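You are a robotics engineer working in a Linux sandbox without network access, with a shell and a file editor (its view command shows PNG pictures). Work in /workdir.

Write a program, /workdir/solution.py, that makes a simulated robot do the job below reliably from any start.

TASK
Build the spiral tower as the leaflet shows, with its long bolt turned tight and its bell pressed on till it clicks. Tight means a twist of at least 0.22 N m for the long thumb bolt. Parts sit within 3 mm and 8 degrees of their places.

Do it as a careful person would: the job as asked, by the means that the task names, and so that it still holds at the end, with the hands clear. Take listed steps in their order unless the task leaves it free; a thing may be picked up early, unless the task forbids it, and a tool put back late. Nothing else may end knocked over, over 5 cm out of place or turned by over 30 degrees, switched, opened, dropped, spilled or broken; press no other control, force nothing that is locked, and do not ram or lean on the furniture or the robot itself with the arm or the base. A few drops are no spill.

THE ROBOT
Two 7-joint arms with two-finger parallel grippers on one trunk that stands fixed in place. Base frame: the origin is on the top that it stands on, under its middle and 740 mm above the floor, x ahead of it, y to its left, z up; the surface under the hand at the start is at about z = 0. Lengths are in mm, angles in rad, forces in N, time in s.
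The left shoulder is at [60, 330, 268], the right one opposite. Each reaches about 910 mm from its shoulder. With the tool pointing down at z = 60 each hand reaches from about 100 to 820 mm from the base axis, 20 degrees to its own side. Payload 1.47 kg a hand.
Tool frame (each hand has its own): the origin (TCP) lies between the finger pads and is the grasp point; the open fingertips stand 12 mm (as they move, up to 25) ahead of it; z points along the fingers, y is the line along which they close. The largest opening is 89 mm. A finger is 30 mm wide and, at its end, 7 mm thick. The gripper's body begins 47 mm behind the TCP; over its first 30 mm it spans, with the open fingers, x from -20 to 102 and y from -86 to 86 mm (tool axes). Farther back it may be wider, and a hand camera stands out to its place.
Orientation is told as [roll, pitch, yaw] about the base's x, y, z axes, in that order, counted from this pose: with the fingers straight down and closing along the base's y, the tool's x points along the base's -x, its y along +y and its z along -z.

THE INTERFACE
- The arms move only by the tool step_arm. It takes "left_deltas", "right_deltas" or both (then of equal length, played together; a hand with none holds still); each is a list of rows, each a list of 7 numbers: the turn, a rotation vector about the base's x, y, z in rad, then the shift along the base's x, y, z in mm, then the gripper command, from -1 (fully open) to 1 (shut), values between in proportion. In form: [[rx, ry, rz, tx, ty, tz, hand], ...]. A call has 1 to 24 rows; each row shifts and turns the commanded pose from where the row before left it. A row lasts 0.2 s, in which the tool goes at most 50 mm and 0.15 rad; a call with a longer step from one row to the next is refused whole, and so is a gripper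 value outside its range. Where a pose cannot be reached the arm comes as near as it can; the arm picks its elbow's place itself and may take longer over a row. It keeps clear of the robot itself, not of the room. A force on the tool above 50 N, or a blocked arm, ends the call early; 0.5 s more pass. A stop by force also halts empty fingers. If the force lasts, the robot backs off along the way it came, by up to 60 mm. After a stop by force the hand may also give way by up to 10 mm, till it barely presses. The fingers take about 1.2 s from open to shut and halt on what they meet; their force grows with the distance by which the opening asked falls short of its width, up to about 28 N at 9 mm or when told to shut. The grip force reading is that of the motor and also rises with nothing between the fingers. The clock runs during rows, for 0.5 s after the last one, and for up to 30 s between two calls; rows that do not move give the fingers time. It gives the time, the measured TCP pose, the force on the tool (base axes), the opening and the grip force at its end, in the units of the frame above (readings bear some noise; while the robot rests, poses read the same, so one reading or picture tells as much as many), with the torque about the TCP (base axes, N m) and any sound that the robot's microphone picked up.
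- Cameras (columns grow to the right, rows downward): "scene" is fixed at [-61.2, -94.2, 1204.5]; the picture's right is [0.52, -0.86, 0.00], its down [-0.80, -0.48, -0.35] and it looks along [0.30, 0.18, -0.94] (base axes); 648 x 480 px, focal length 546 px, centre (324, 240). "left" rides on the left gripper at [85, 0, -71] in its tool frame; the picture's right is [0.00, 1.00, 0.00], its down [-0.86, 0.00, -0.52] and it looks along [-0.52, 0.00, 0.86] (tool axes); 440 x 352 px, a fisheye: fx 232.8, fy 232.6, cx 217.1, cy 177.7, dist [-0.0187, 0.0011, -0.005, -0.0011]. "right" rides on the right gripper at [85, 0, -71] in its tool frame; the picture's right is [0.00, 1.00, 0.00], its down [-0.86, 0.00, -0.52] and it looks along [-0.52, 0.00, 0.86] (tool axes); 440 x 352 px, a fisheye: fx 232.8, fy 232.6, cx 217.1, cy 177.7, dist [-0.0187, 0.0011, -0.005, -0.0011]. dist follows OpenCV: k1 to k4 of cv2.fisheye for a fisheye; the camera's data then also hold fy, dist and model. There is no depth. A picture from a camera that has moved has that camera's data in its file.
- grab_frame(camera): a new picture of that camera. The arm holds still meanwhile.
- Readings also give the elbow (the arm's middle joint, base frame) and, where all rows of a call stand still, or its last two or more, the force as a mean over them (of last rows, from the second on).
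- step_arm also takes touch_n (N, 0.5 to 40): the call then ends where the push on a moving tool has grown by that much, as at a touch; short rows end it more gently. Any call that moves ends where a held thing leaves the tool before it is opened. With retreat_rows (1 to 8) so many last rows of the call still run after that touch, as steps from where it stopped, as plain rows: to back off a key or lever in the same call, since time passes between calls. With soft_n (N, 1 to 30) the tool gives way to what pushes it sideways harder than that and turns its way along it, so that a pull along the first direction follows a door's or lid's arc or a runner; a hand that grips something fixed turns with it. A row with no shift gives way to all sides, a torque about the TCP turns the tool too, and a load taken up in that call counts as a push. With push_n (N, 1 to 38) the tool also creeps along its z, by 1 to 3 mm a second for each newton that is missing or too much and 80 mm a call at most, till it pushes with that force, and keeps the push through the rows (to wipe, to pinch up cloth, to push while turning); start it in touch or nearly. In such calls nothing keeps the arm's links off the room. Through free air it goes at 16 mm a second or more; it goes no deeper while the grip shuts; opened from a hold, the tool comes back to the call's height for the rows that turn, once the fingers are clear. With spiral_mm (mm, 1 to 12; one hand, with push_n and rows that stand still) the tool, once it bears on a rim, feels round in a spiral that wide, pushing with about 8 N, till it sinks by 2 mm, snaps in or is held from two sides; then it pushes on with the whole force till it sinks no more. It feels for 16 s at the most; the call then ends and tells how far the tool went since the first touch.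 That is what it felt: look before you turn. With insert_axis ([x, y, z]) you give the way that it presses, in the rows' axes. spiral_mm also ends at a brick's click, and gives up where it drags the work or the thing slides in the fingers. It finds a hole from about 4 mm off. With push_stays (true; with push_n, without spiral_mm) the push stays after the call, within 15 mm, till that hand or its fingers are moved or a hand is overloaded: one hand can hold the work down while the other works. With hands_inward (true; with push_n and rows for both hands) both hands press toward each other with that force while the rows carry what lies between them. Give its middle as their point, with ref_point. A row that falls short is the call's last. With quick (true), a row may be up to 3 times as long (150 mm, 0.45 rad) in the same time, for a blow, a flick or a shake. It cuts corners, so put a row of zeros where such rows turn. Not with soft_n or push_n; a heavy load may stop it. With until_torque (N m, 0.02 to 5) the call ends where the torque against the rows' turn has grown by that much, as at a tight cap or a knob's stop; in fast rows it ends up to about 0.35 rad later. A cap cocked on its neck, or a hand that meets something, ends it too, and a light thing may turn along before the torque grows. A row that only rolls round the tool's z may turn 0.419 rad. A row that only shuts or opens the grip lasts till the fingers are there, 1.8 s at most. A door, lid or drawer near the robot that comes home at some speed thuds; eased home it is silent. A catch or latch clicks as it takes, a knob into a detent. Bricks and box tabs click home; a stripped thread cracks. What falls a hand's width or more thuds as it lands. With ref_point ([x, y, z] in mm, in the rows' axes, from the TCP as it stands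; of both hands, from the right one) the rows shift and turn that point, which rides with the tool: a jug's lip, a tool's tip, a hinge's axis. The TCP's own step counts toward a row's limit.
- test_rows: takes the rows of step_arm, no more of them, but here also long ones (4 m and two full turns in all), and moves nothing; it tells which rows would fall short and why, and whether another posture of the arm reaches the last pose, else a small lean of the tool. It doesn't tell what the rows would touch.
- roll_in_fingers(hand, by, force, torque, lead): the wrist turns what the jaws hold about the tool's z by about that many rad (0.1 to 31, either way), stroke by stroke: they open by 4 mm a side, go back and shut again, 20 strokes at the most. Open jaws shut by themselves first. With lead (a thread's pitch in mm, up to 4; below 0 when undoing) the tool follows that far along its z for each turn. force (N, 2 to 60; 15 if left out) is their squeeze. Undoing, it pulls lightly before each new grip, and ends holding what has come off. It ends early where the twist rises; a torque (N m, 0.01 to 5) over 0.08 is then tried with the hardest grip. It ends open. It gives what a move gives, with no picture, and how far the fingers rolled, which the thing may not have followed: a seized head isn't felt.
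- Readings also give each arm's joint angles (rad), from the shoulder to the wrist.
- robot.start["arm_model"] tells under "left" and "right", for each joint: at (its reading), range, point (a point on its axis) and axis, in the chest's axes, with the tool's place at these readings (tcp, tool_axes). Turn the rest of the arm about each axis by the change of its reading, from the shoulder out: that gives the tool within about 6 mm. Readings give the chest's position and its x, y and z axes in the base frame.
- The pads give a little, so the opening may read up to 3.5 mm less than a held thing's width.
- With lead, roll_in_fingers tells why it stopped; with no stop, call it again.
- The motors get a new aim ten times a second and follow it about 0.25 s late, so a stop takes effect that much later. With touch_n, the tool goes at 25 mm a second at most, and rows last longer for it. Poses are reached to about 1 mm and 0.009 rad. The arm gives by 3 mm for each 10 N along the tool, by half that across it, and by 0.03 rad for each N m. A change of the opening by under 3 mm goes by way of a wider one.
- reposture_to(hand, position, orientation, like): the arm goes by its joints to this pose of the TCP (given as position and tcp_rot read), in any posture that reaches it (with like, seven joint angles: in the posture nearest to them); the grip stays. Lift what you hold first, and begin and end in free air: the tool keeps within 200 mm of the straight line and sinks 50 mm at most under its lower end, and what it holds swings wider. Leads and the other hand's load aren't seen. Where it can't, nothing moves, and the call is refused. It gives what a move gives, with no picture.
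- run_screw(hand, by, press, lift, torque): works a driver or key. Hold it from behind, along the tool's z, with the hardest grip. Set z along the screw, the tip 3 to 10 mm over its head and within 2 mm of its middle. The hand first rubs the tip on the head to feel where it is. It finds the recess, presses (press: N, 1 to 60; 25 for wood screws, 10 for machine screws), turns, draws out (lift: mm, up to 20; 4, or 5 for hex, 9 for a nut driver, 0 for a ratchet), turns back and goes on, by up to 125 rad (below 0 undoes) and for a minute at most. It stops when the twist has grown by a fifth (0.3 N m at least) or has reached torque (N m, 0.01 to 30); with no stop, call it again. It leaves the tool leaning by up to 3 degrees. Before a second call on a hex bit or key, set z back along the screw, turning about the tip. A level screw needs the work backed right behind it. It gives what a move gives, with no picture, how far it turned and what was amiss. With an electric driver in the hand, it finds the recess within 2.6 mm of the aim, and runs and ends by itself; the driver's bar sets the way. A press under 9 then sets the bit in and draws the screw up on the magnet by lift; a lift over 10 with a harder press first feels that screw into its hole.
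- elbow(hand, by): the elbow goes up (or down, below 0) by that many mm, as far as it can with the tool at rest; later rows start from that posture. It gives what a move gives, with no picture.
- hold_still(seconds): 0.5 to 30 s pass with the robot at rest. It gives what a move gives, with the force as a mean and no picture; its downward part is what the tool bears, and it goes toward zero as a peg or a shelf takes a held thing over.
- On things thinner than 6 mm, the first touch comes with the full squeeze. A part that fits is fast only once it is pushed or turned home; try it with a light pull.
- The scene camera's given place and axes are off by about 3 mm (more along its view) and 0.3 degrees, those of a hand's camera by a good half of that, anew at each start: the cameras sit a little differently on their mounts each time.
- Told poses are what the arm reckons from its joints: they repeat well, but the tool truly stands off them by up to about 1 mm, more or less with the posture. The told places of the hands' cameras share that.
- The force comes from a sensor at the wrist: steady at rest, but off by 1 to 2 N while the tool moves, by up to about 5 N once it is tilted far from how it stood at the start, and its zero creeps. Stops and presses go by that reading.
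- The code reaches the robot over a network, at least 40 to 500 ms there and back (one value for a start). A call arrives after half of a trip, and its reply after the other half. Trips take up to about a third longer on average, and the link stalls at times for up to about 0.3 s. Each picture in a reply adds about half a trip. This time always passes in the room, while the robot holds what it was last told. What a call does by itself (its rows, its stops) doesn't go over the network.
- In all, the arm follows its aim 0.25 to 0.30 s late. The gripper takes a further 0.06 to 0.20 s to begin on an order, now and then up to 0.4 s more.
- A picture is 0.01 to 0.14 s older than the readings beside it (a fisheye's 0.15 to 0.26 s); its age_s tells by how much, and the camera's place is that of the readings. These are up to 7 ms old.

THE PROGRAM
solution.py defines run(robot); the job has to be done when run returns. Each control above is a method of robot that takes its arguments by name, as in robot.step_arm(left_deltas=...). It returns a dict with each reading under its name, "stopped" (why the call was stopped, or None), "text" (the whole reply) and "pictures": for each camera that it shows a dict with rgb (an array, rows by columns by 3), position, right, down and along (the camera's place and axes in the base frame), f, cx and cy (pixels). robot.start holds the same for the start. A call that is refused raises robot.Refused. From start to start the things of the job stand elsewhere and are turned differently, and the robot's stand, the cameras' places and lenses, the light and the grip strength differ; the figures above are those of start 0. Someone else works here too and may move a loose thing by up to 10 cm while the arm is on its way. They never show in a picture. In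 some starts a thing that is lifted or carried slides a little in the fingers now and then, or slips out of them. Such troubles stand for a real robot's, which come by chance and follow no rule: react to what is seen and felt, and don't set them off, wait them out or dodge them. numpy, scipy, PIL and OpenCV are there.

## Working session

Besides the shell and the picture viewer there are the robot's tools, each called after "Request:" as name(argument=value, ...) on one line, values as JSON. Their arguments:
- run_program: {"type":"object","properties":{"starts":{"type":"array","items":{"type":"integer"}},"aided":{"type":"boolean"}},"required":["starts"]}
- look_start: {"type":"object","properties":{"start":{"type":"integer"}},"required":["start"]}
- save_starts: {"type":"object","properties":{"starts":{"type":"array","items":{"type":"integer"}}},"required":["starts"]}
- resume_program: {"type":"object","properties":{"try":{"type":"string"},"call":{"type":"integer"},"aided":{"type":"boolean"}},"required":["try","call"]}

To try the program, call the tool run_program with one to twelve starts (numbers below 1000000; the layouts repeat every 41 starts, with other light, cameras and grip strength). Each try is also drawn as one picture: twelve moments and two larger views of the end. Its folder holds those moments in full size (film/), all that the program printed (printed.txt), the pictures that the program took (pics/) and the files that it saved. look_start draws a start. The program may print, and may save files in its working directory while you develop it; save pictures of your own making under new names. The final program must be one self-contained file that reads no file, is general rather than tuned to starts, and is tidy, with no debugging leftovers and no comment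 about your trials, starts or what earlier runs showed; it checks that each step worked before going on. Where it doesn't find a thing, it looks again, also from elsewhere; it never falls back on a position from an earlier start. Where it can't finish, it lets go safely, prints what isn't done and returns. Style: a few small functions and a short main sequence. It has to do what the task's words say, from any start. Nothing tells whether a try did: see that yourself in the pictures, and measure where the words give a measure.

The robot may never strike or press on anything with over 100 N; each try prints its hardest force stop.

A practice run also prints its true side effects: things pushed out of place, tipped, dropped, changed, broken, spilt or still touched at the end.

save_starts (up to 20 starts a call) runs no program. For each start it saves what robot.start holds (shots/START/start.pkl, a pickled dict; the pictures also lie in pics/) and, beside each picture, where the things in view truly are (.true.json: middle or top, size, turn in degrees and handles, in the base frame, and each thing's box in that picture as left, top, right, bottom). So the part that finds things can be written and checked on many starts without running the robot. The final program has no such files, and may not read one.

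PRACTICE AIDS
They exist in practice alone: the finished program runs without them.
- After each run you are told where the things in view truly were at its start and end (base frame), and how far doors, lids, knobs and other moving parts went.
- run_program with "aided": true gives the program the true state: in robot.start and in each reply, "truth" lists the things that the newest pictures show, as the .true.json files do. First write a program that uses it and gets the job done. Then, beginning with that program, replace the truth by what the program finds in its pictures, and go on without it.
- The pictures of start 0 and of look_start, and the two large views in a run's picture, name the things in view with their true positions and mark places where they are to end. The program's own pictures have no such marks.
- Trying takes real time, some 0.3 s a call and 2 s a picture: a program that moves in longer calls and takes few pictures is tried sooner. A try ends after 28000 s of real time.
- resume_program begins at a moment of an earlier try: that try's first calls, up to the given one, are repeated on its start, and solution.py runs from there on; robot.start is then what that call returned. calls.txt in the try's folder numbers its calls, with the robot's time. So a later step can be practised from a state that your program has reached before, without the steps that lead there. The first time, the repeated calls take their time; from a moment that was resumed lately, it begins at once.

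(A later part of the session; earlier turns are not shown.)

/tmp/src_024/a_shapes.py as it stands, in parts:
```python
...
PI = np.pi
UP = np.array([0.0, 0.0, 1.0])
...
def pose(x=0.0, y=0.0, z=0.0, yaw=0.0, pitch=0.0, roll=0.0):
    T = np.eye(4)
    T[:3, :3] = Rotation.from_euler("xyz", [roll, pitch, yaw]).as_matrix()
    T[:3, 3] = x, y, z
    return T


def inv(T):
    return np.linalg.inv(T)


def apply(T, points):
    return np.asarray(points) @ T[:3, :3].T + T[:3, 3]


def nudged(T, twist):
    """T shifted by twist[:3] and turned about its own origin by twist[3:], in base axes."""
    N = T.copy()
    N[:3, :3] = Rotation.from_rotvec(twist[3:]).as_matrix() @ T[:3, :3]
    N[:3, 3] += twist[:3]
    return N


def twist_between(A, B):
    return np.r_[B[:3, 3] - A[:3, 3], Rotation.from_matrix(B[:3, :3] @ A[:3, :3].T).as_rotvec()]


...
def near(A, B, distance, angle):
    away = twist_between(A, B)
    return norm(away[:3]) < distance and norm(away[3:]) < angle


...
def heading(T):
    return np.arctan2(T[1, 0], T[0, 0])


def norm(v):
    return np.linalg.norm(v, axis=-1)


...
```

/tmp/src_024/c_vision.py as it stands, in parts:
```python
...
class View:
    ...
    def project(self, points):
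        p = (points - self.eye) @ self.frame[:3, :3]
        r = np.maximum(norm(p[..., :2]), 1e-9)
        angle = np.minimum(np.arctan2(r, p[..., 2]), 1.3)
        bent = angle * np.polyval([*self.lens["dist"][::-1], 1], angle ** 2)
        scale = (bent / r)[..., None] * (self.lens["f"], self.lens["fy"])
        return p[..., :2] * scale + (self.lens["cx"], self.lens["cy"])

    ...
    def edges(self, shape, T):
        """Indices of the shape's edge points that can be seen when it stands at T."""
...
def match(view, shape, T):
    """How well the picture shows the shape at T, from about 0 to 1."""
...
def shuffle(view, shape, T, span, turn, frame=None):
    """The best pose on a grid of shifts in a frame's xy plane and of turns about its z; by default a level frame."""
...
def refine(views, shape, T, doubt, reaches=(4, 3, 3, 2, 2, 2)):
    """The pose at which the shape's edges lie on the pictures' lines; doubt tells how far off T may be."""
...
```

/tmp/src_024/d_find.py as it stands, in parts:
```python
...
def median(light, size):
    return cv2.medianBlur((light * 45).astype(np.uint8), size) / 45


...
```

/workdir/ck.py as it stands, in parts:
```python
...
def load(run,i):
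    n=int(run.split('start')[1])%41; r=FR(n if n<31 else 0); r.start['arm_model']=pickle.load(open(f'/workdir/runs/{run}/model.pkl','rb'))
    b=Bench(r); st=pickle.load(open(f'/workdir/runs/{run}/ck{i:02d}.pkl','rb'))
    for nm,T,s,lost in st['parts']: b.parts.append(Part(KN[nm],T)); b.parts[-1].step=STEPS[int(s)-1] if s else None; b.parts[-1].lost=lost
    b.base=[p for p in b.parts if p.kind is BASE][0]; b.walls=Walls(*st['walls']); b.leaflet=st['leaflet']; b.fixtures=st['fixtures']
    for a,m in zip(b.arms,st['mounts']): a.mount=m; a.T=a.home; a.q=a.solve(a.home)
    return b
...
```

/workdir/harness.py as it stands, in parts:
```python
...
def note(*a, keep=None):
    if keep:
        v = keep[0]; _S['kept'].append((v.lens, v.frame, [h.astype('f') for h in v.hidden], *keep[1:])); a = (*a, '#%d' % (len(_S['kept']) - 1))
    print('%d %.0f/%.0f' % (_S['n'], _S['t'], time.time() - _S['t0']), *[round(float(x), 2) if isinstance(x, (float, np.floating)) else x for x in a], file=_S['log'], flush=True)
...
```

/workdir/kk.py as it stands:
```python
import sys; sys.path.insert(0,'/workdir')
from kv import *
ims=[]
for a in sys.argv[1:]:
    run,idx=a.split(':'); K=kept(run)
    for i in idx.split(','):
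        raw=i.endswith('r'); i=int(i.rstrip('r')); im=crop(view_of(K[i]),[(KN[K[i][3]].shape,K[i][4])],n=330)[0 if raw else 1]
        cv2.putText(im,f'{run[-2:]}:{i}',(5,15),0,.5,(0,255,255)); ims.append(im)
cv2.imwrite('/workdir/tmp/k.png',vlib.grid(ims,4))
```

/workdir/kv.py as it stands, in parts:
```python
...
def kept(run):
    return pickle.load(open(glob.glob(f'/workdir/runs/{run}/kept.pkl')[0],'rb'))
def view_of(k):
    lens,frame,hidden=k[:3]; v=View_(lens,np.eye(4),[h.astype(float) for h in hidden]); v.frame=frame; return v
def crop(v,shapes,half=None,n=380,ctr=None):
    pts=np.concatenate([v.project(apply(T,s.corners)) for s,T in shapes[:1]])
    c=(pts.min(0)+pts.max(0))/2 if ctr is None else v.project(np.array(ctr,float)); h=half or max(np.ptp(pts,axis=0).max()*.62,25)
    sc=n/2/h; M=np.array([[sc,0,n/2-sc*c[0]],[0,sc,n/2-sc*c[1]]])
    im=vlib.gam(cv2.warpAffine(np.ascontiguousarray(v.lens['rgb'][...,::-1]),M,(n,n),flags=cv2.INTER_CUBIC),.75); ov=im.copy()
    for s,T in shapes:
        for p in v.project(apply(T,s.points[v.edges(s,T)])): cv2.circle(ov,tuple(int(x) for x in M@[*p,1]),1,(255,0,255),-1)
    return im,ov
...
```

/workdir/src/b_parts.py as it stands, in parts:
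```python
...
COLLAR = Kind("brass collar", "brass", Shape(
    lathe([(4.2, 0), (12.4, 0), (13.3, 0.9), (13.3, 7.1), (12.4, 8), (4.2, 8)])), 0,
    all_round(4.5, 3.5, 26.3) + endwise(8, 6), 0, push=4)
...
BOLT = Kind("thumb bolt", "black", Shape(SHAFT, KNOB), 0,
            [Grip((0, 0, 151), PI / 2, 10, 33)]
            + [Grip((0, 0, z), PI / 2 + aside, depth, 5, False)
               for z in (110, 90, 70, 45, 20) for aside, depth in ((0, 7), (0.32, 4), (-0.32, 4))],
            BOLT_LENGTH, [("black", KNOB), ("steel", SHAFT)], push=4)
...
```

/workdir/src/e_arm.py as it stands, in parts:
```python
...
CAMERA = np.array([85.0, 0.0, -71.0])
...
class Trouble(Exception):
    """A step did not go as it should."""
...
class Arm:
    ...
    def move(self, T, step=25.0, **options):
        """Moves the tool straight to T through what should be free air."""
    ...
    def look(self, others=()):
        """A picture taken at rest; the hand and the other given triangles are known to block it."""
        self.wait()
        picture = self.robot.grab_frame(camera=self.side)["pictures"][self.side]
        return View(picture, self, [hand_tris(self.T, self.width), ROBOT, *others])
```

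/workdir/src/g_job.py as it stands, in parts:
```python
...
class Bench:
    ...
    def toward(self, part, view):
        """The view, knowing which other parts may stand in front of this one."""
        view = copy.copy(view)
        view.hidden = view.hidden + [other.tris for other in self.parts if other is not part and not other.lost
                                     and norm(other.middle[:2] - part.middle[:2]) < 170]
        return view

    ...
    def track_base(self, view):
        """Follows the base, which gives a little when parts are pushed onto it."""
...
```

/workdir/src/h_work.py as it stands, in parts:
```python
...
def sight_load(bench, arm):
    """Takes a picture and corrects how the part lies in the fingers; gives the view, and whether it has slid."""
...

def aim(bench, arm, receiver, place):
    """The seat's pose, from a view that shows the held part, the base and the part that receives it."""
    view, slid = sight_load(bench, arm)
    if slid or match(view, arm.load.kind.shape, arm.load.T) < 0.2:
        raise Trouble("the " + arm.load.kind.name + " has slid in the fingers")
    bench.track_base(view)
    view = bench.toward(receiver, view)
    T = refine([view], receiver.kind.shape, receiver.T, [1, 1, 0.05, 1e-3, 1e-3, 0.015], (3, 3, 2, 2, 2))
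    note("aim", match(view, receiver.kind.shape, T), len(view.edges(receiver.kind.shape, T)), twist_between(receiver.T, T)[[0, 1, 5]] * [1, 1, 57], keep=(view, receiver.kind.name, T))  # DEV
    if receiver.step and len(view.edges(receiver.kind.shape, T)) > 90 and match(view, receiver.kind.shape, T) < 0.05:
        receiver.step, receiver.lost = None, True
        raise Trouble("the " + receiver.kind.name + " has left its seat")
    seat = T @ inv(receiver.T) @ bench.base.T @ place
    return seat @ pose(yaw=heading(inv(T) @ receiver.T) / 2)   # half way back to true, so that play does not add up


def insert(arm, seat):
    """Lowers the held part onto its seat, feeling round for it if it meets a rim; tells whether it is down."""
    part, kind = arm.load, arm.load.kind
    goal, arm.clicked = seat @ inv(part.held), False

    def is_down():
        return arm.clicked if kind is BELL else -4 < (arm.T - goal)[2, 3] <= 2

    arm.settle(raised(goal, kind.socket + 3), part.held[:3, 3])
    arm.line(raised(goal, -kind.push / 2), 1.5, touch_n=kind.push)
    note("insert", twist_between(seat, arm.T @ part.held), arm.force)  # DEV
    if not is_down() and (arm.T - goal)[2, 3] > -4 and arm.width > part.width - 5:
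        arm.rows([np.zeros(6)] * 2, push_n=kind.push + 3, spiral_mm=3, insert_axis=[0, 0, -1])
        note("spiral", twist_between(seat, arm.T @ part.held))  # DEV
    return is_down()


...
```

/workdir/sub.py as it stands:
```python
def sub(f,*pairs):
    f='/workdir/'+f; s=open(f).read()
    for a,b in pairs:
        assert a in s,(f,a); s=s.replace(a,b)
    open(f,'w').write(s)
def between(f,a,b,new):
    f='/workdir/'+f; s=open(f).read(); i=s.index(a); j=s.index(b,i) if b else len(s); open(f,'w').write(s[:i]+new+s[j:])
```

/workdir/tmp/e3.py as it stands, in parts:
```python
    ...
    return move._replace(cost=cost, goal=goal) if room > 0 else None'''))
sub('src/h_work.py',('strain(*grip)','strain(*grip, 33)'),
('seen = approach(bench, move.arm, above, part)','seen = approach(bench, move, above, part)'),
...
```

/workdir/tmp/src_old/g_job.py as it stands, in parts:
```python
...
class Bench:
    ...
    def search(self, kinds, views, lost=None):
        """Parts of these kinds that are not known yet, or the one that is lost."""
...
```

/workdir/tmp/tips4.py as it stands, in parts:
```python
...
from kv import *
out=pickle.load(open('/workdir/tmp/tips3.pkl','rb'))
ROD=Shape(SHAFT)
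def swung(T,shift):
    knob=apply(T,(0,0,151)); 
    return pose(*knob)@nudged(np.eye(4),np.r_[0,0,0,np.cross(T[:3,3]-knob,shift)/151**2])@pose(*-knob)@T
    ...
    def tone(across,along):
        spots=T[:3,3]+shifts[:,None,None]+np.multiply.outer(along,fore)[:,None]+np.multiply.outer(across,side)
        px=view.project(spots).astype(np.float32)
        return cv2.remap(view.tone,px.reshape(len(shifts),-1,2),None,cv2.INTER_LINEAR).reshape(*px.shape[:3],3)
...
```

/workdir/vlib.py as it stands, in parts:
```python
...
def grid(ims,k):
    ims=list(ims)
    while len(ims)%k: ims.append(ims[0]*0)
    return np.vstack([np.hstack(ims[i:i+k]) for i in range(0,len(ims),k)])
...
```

View /workdir/tmp/k.png

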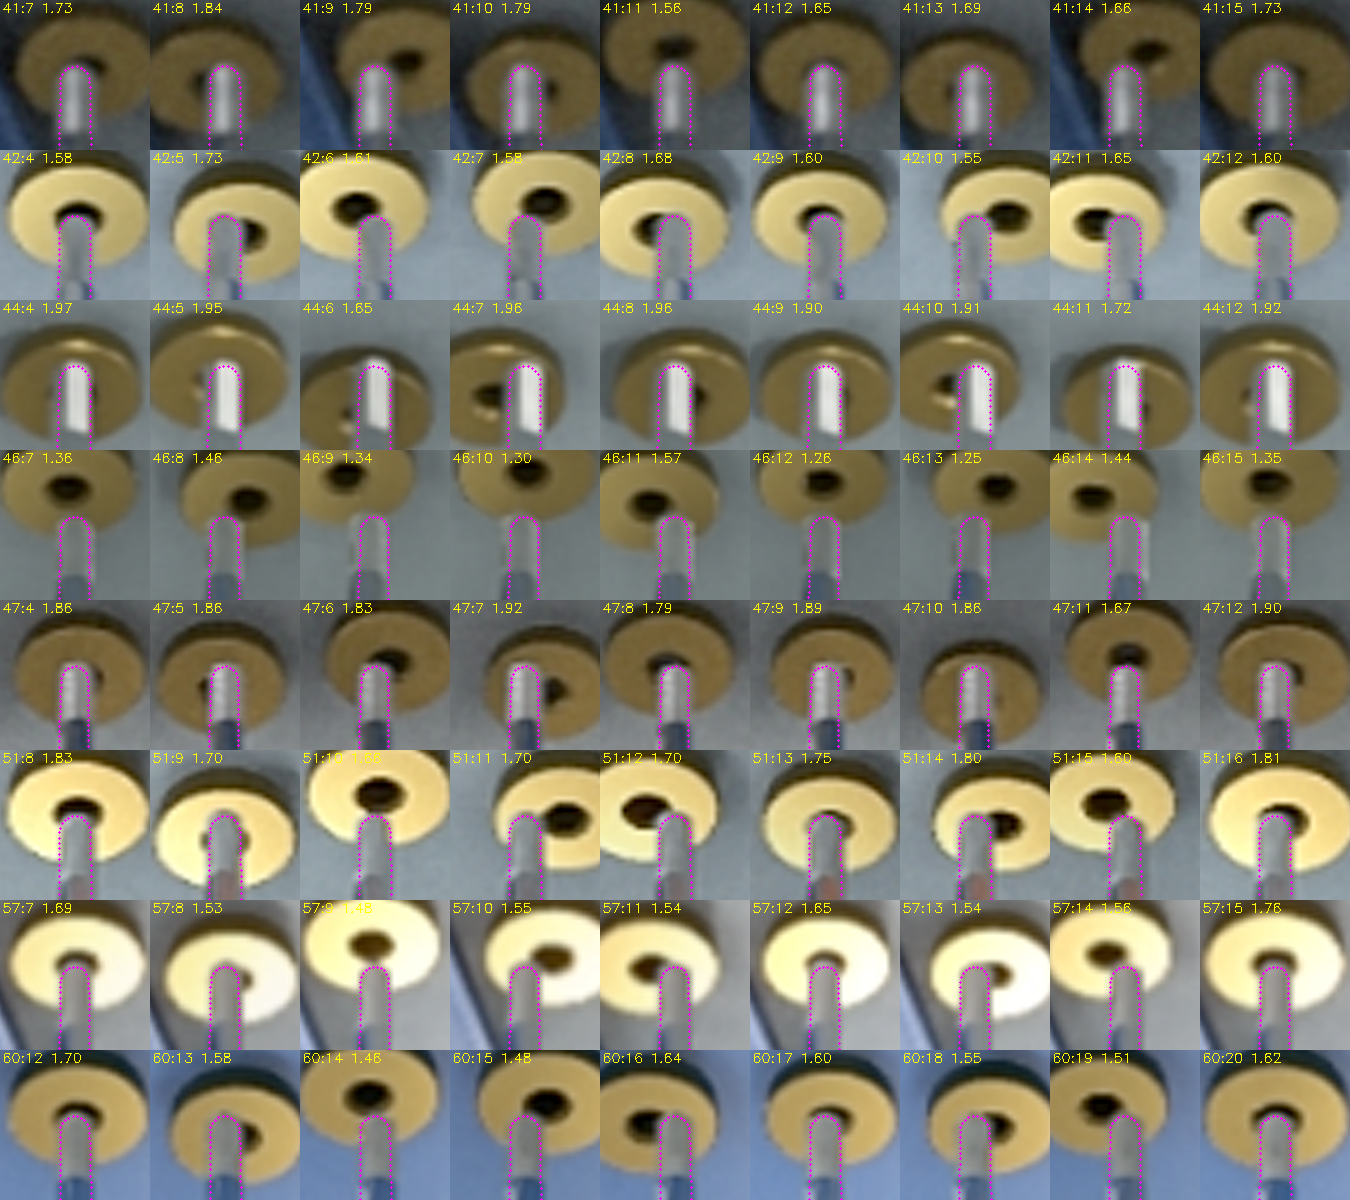

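```bash
cd /workdir && cat src/d_find.py | sed -n 1,246p | tail -75; python - <<'E'
import glob,re,pickle,collections,numpy as np
d=collections.defaultdict(list)
for r in sorted(glob.glob('runs/02[478]_start*')):
    step=None
    for l in open(r+'/log.txt'):
        m=re.search(r'=== step \d+ (.*)',l)
        if m: step=m[1]
        m=re.search(r' aim (\S+) (\d+)',l)
        if m: d[step].append((float(m[1]),int(m[2])))
for k,v in d.items(): print(k,len(v),sorted(v)[:14])
E
```

```text
        if stable and all(down @ other < 0.85 for other in downs):
            downs.append(down)
    return [grounded(kind, pose(pitch=-np.arccos(np.clip(-z, -1, 1))) @ pose(yaw=PI - np.arctan2(y, x - 1e-9)))
            for x, y, z in downs]


def grounded(kind, T, level=0.0):
    """The pose, raised or lowered until the part's lowest point is at this level."""
    return raised(T, level - apply(T, kind.shape.corners)[:, 2].min())


def unspun(kind, T):
    """The same pose told more plainly: a round part on its side has its x up, and the collar is never upside down."""
    T = T @ pose(z=8, roll=PI) if kind is COLLAR and T[2, 2] < 0 else T
    return T @ pose(yaw=np.arctan2(T[2, 1], T[2, 0])) if not kind.turns and abs(T[2, 2]) < 0.9 else T


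def lies_as_usual(kind, T):
    return resting_poses(kind)[0][2, :3] @ T[2, :3] > 0.98


class Part:
    """A thing on the bench and what is known of it."""

    def __init__(self, kind, T, lost=False):
        self.kind, self.T, self.lost = kind, T, lost
        self.step = None                 # the step of the leaflet that it fills
        self.tried = []                  # the moves by which it has been reached for
        self.held = self.origin = None   # its pose in the hand, and where it was picked up
        self.width = self.clarity = 0.0  # the hand's opening, and how well it matched its picture then

    @property
    def tris(self):
        return apply(self.T, self.kind.shape.tris)

    @property
    def middle(self):
        return apply(self.T, self.kind.shape.corners.min(0) / 2 + self.kind.shape.corners.max(0) / 2)

    def turned_round(self):
        return pose(*self.middle, PI) @ pose(*-self.middle) @ self.T

    def turned_over(self):
        middle = apply(inv(self.T), self.middle)
        return self.T @ pose(*middle, roll=PI) @ pose(*-middle)

    def overlaps(self, other):
        a, b = (cv2.convexHull(p.tris.reshape(-1, 3)[:, :2].astype(np.float32)) for p in (self, other))
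        return cv2.intersectConvexConvex(a, b)[0] > 0.6 * min(cv2.contourArea(a), cv2.contourArea(b))


def polish(view, kind, T, span=5):
    """A rough pose, shifted and turned on the level until it fits the picture's lines."""
    turn = 0.02 if kind in (BASE, BOLT, TRAY) else 0.12 * bool(kind.turns or T[2, 2] < 0.9)
    return refine([view], kind.shape, shuffle(view, kind.shape, T, span, turn), [3, 3, 0.05, 1e-3, 1e-3, 0.1])


def spot(plans, kinds, known, heights, fallen=False):
    """Parts of the wanted kinds (one entry each) that the plans show apart from the known ones, the surest first."""
    found, wanted = [], list(kinds)
    for colour in dict.fromkeys(kind.colour for kind in wanted):
        options = []
        for plan in (plan.without(known + found, colour if fallen else None) for plan in plans):
            for kind in dict.fromkeys(kind for kind in wanted if kind.colour == colour):
                for share, part in plan.sightings(kind, heights, fallen):
                    if heights.walls.enclose(part.middle):
                        part.T = polish(plan.view, kind, part.T)
                        options.append((share * match(plan.view, kind.shape, part.T), part))
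        note(colour, [(p.kind.name[:7], *map(int, p.middle), int(q*100)) for q, p in sorted(options, key=lambda o: -o[0])[:6] if q > .08])  # DEV
        for quality, part in sorted(options, key=lambda option: -option[0]):
            taken = any(other.kind.colour == colour and part.overlaps(other) for other in found)
            if quality > (0.06 if fallen else 0.13) and part.kind in wanted and not taken:
                wanted.remove(part.kind)
                found.append(part)
    return found
foot drum 24 [(0.68, 407), (0.69, 444), (0.72, 482), (0.72, 563), (0.73, 404), (0.73, 551), (0.74, 348), (0.74, 366), (0.74, 443), (0.74, 450), (0.74, 564), (0.75, 499), (0.75, 619), (0.76, 422)]
catch cup 24 [(0.68, 266), (0.68, 368), (0.69, 265), (0.69, 281), (0.71, 332), (0.72, 302), (0.72, 306), (0.72, 370), (0.73, 343), (0.73, 445), (0.74, 240), (0.75, 206), (0.75, 305), (0.75, 423)]
chute 25 [(0.75, 285), (0.75, 288), (0.75, 288), (0.75, 288), (0.75, 317), (0.76, 282), (0.76, 283), (0.77, 287), (0.77, 292), (0.77, 292), (0.77, 330), (0.78, 283), (0.78, 289), (0.79, 283)]
green ramp 97 [(-0.21, 27), (-0.12, 41), (-0.08, 40), (-0.04, 25), (-0.02, 25), (0.15, 48), (0.18, 59), (0.19, 70), (0.21, 105), (0.23, 102), (0.27, 66), (0.28, 160), (0.3, 158), (0.31, 131)]
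white ramp 72 [(0.24, 148), (0.26, 148), (0.26, 161), (0.28, 152), (0.28, 162), (0.28, 164), (0.32, 208), (0.34, 130), (0.34, 200), (0.37, 370), (0.38, 153), (0.39, 210), (0.42, 269), (0.44, 360)]
funnel bracket 24 [(0.5, 368), (0.5, 415), (0.51, 443), (0.51, 458), (0.52, 604), (0.53, 385), (0.55, 419), (0.55, 429), (0.55, 453), (0.57, 409), (0.57, 440), (0.57, 470), (0.58, 396), (0.58, 531)]
brass collar 24 [(0.61, 203), (0.64, 350), (0.64, 354), (0.65, 350), (0.65, 354), (0.66, 344), (0.66, 345), (0.66, 350), (0.66, 357), (0.67, 307), (0.67, 346), (0.67, 354), (0.68, 157), (0.68, 210)]
thumb bolt 34 [(-0.05, 147), (-0.04, 129), (0.11, 152), (0.21, 202), (0.24, 181), (0.24, 200), (0.25, 164), (0.25, 180), (0.34, 120), (0.35, 129), (0.35, 145), (0.4, 140), (0.48, 155), (0.53, 154)]
bell post 23 [(0.67, 398), (0.7, 404), (0.72, 401), (0.72, 405), (0.72, 484), (0.73, 402), (0.73, 412), (0.74, 403), (0.74, 404), (0.74, 482), (0.75, 399), (0.75, 400), (0.75, 402), (0.75, 403)]
funnel 26 [(-0.22, 135), (-0.18, 137), (-0.18, 143), (-0.17, 144), (0.57, 201), (0.6, 165), (0.6, 172), (0.6, 217), (0.6, 252), (0.63, 265), (0.64, 179), (0.65, 143), (0.65, 172), (0.65, 255)]
bell 23 [(0.38, 36), (0.41, 39), (0.44, 38), (0.45, 38), (0.45, 40), (0.46, 34), (0.46, 40), (0.47, 36), (0.47, 38), (0.47, 40), (0.47, 40), (0.47, 40), (0.48, 35), (0.48, 48)]
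```

```bash
cd /workdir && python - <<'E'
import glob,re
for r in sorted(glob.glob('runs/02[478]_start*')):
    step=None
    for l in open(r+'/log.txt'):
        m=re.search(r'=== step \d+ (.*)',l)
        if m: step=m[1]
        m=re.search(r' aim (\S+) (\d+)',l)
        if m and (step=='funnel' and float(m[1])<.3 or step=='thumb bolt' and float(m[1])<.5): print(r,step,l.strip())
E
python kk.py $(python - <<'E'
import glob,re
o=[]
for r in sorted(glob.glob('runs/02[478]_start*')):
    step=None
    for l in open(r+'/log.txt'):
        m=re.search(r'=== step \d+ (.*)',l)
        if m: step=m[1]
        m=re.search(r' aim (\S+) (\d+).*#(\d+)',l)
        if m and '47' not in r and (step=='funnel' and float(m[1])<-.2 or step=='thumb bolt' and float(m[1])<.5): o.append(r[5:]+':'+m[3])
print(*o)
E
)
```

```text
runs/024_start20 thumb bolt 636 1195/2166 aim 0.48 155 [1.04 0.3  0.  ] #102
runs/024_start23 thumb bolt 435 796/1305 aim -0.04 129 [ 0.32  0.44 -0.  ] #69
runs/024_start23 funnel 522 1139/1962 aim -0.18 137 [ 0.07 -0.1   0.01] #84
runs/024_start23 funnel 529 1162/2000 aim -0.17 144 [ 0.3  -0.18  0.1 ] #86
runs/024_start23 funnel 535 1184/2034 aim -0.22 135 [-0.09 -0.26 -0.18] #88
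runs/024_start23 funnel 686 1657/2959 aim -0.18 143 [ 0.1  -0.15  0.03] #117
runs/027_start23 thumb bolt 482 919/1493 aim 0.34 120 [ 0.81 -0.4   0.  ] #74
runs/028_start47 thumb bolt 471 672/1263 aim 0.21 202 [-0.01  0.01 -0.  ] #68
runs/028_start47 thumb bolt 514 713/1355 aim 0.24 200 [-0.16 -0.34  0.  ] #70
runs/028_start47 thumb bolt 583 794/1501 aim 0.25 180 [-0.8  -0.31 -0.01] #75
runs/028_start47 thumb bolt 619 829/1589 aim 0.24 181 [-0.74 -0.35 -0.  ] #77
runs/028_start47 thumb bolt 654 862/1667 aim 0.25 164 [-0.77 -0.44 -0.  ] #79
runs/028_start47 thumb bolt 757 993/1884 aim 0.11 152 [-1.1   0.13  0.  ] #91
runs/028_start47 thumb bolt 796 1031/1978 aim -0.05 147 [-0.7  -0.16  0.01] #93
runs/028_start47 thumb bolt 872 1190/2355 aim 0.4 140 [ 0.38 -0.04 -0.  ] #106
runs/028_start52 thumb bolt 493 962/1688 aim 0.35 129 [ 0.42 -0.33  0.01] #76
runs/028_start55 thumb bolt 458 706/1283 aim 0.35 145 [-0.56  0.41 -0.  ] #69
```

View /workdir/tmp/k.png

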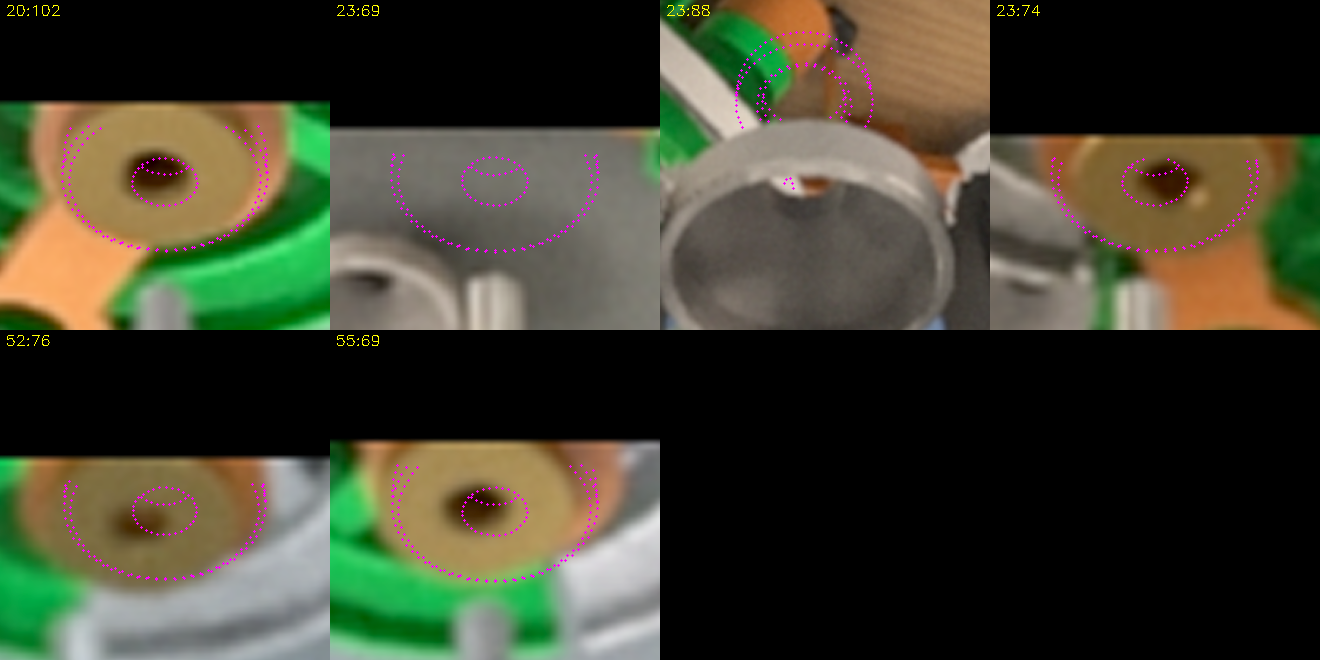

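```bash
cd /workdir && cp -r src /tmp/src_028 && cat > tmp/e2.py <<'E'
from sub import *
sub('src/d_find.py',('''def spot(plans,''','''def swung(T, shift):
    """The bolt's pose after a swing about its knob that shifts its tip so."""
    return nudged(T @ pose(z=151), np.r_[0, 0, 0, np.cross(shift, T[:3, 2]) / 151]) @ pose(z=-151)


def find_tip(view, T):
    """The bolt's pose from a view of its tip before the collar: an even strip of steel with brass round its end."""
    across = np.cross(T[:3, 2], view.eye - T[:3, 3])
    axes = np.array([across, np.cross(across, T[:3, 2])]) / norm(across)
    T = max((swung(T, x * axes[0]) for x in np.arange(-15, 15.1, 0.75)), key=lambda T: match(view, BOLT.shape, T))
    shifts = np.array(list(itertools.product(np.arange(-1.5, 1.6, 0.5), np.arange(-12, 12.1, 0.5)))) @ axes

    def tones(xs, ys):
        pixels = view.project(T[:3, 3] + shifts[:, None] + np.array([(x, y) for y in ys for x in xs]) @ axes)
        return cv2.remap(view.tone, pixels.astype(np.float32), None, cv2.INTER_LINEAR).reshape(-1, len(ys), len(xs), 3)

    def contrast(a, b):
        return norm(a - b) / (norm(a - b) + 10)

    def yellowness(tone):
        return np.clip((tone[..., 0] - tone[..., 2]) / 15, 0, 1).mean((1, 2))

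    middle, length = (-1.5, 0, 1.5), np.linspace(-6, 0.5, 8)
    strip, beside, beyond = tones(middle, length), tones((-4, 4), length), tones(middle, (3.5, 4.5, 5.5))
    steel = strip.mean(1, keepdims=True)
    score = (contrast(beside, strip[:, :, ::2]).mean((1, 2)) + contrast(beyond, steel).mean((1, 2))
             - 1.3 * contrast(strip, steel).max(1).mean(1) + 0.45 * (yellowness(beyond) - yellowness(strip)))
    return swung(T, shifts[score.argmax()])


def spot(plans,'''))
between('src/h_work.py','def aim(','def insert(','''def sight_tip(bench, arm, collar):
    """Holds the bolt's tip in front of the collar, where it stands out, and corrects how the bolt hangs; gives the view."""
    bolt = arm.load
    tip = apply(arm.T, bolt.held[:3, 3])
    sight = apply(arm.T, CAMERA) - tip
    arm.move(pose(*apply(collar.T, 8 * UP) + 14 * sight / sight[2] - tip) @ arm.T)
    view = bench.look(arm)
    bolt.T = find_tip(view, arm.T @ bolt.held)
    note("tip", twist_between(arm.T @ bolt.held, bolt.T), keep=(view, bolt.kind.name, bolt.T))  # DEV
    bolt.held = inv(arm.T) @ bolt.T
    return view


def aim(bench, arm, receiver, place):
    """The seat's pose, from a view that shows the held part, the base and the part that receives it."""
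    view, slid = sight_load(bench, arm)
    if slid or match(view, arm.load.kind.shape, arm.load.T) < 0.2:
        raise Trouble("the " + arm.load.kind.name + " has slid in the fingers")
    bench.track_base(view)
    shape, T, least = receiver.kind.shape, receiver.T, 0.05
    if arm.load.kind is BOLT:
        sight_tip(bench, arm, receiver)
        view = sight_tip(bench, arm, receiver)
        T, least = shuffle(bench.toward(receiver, view), shape, T, 5, 0), 0.3
    view = bench.toward(receiver, view)
    T = refine([view], shape, T, [1, 1, 0.05, 1e-3, 1e-3, 0.015], (3, 3, 2, 2, 2))
    note("aim", match(view, shape, T), len(view.edges(shape, T)), twist_between(receiver.T, T)[[0, 1, 5]] * [1, 1, 57], keep=(view, receiver.kind.name, T))  # DEV
    if receiver.step and (len(view.edges(shape, T)) > 90 and match(view, shape, T) < least or not near(T, receiver.T, 5, PI)):
        receiver.step, receiver.lost = None, True
        raise Trouble("the " + receiver.kind.name + " has left its seat")
    seat = T @ inv(receiver.T) @ bench.base.T @ place
    return seat @ pose(yaw=heading(inv(T) @ receiver.T) / 2)   # half way back to true, so that play does not add up


''')
E
PYTHONPATH=. python tmp/e2.py && ./build.sh dev && cat > tmp/tips5.py <<'E'
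import sys,re,time; sys.path.insert(0,'/workdir')
from kv import *
out=pickle.load(open('/workdir/tmp/tips3.pkl','rb'))
TRUE=dict(zip(sorted({o[0] for o in out}),[28.0,36.3,21.1,29.6,49.8,27.2,36.7,30.5]))
rng=np.random.default_rng(2); res={}; e=[]; ims=[]; col={}
for run,i,k in out:
    v=view_of(k)
    for n in range(2):
        T=k[4] if n==0 else swung(k[4],np.r_[rng.uniform(-4,4,2),0]); t=time.time(); T2=find_tip(v,T); t=time.time()-t; p=v.project(T2[:3,3]); res.setdefault(run,[]).append(p); e.append(p[1]-TRUE[run])
    K=kept(run) if run not in col else None
    if K: col[run]=[[x for x in K if x[3]=='brass collar'][-1][4]]
    v.hidden=v.hidden+[apply(T2,BOLT.shape.tris)]
    C=refine([v],COLLAR.shape,shuffle(v,COLLAR.shape,pose(*rng.uniform(-3,3,2))@col[run][0],5,0),[1, 1, 0.05, 1e-3, 1e-3, 0.015], (3, 3, 2, 2, 2))
    col[run].append(C)
    im,ov=crop(v,[(BOLT.shape,T2),(COLLAR.shape,C)],half=20,n=150,ctr=T2[:3,3])
    cv2.putText(ov,f'{match(v,COLLAR.shape,C):.2f} {len(v.edges(COLLAR.shape,C))}',(2,12),0,.45,(0,255,255)); ims+=[ov]
cv2.imwrite('/workdir/tmp/k.png',vlib.grid(ims,9))
x=np.concatenate([np.array(r)[:,0]-np.median(r,0)[0] for r in res.values()]); e=np.abs(e)
print(t,'along',e.mean().round(2),(e>1.5).sum(),(e>3).sum(),'across',np.abs(x).mean().round(2),(abs(x)>1.5).sum())
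for r,c in col.items(): d=np.array([x[:2,3] for x in c[1:]])-c[0][:2,3]; print(r,d.mean(0).round(1),d.std(0).round(2))
E
OMP_NUM_THREADS=1 python tmp/tips5.py
```

```text
0.03325939178466797 along 0.35 1 1 across 0.31 2
029_start41 [-0.1  0.3] [0.15 0.24]
029_start42 [-0.1 -0.4] [0.18 0.14]
029_start44 [ 0.3 -0. ] [0.17 0.09]
029_start46 [0.1 0.3] [0.19 0.13]
029_start47 [ 0.1 -0.2] [0.15 0.16]
029_start51 [ 0.1 -0.1] [0.15 0.13]
029_start57 [0.2 0. ] [0.15 0.1 ]
029_start60 [-0.2  0.1] [0.33 0.13]
```

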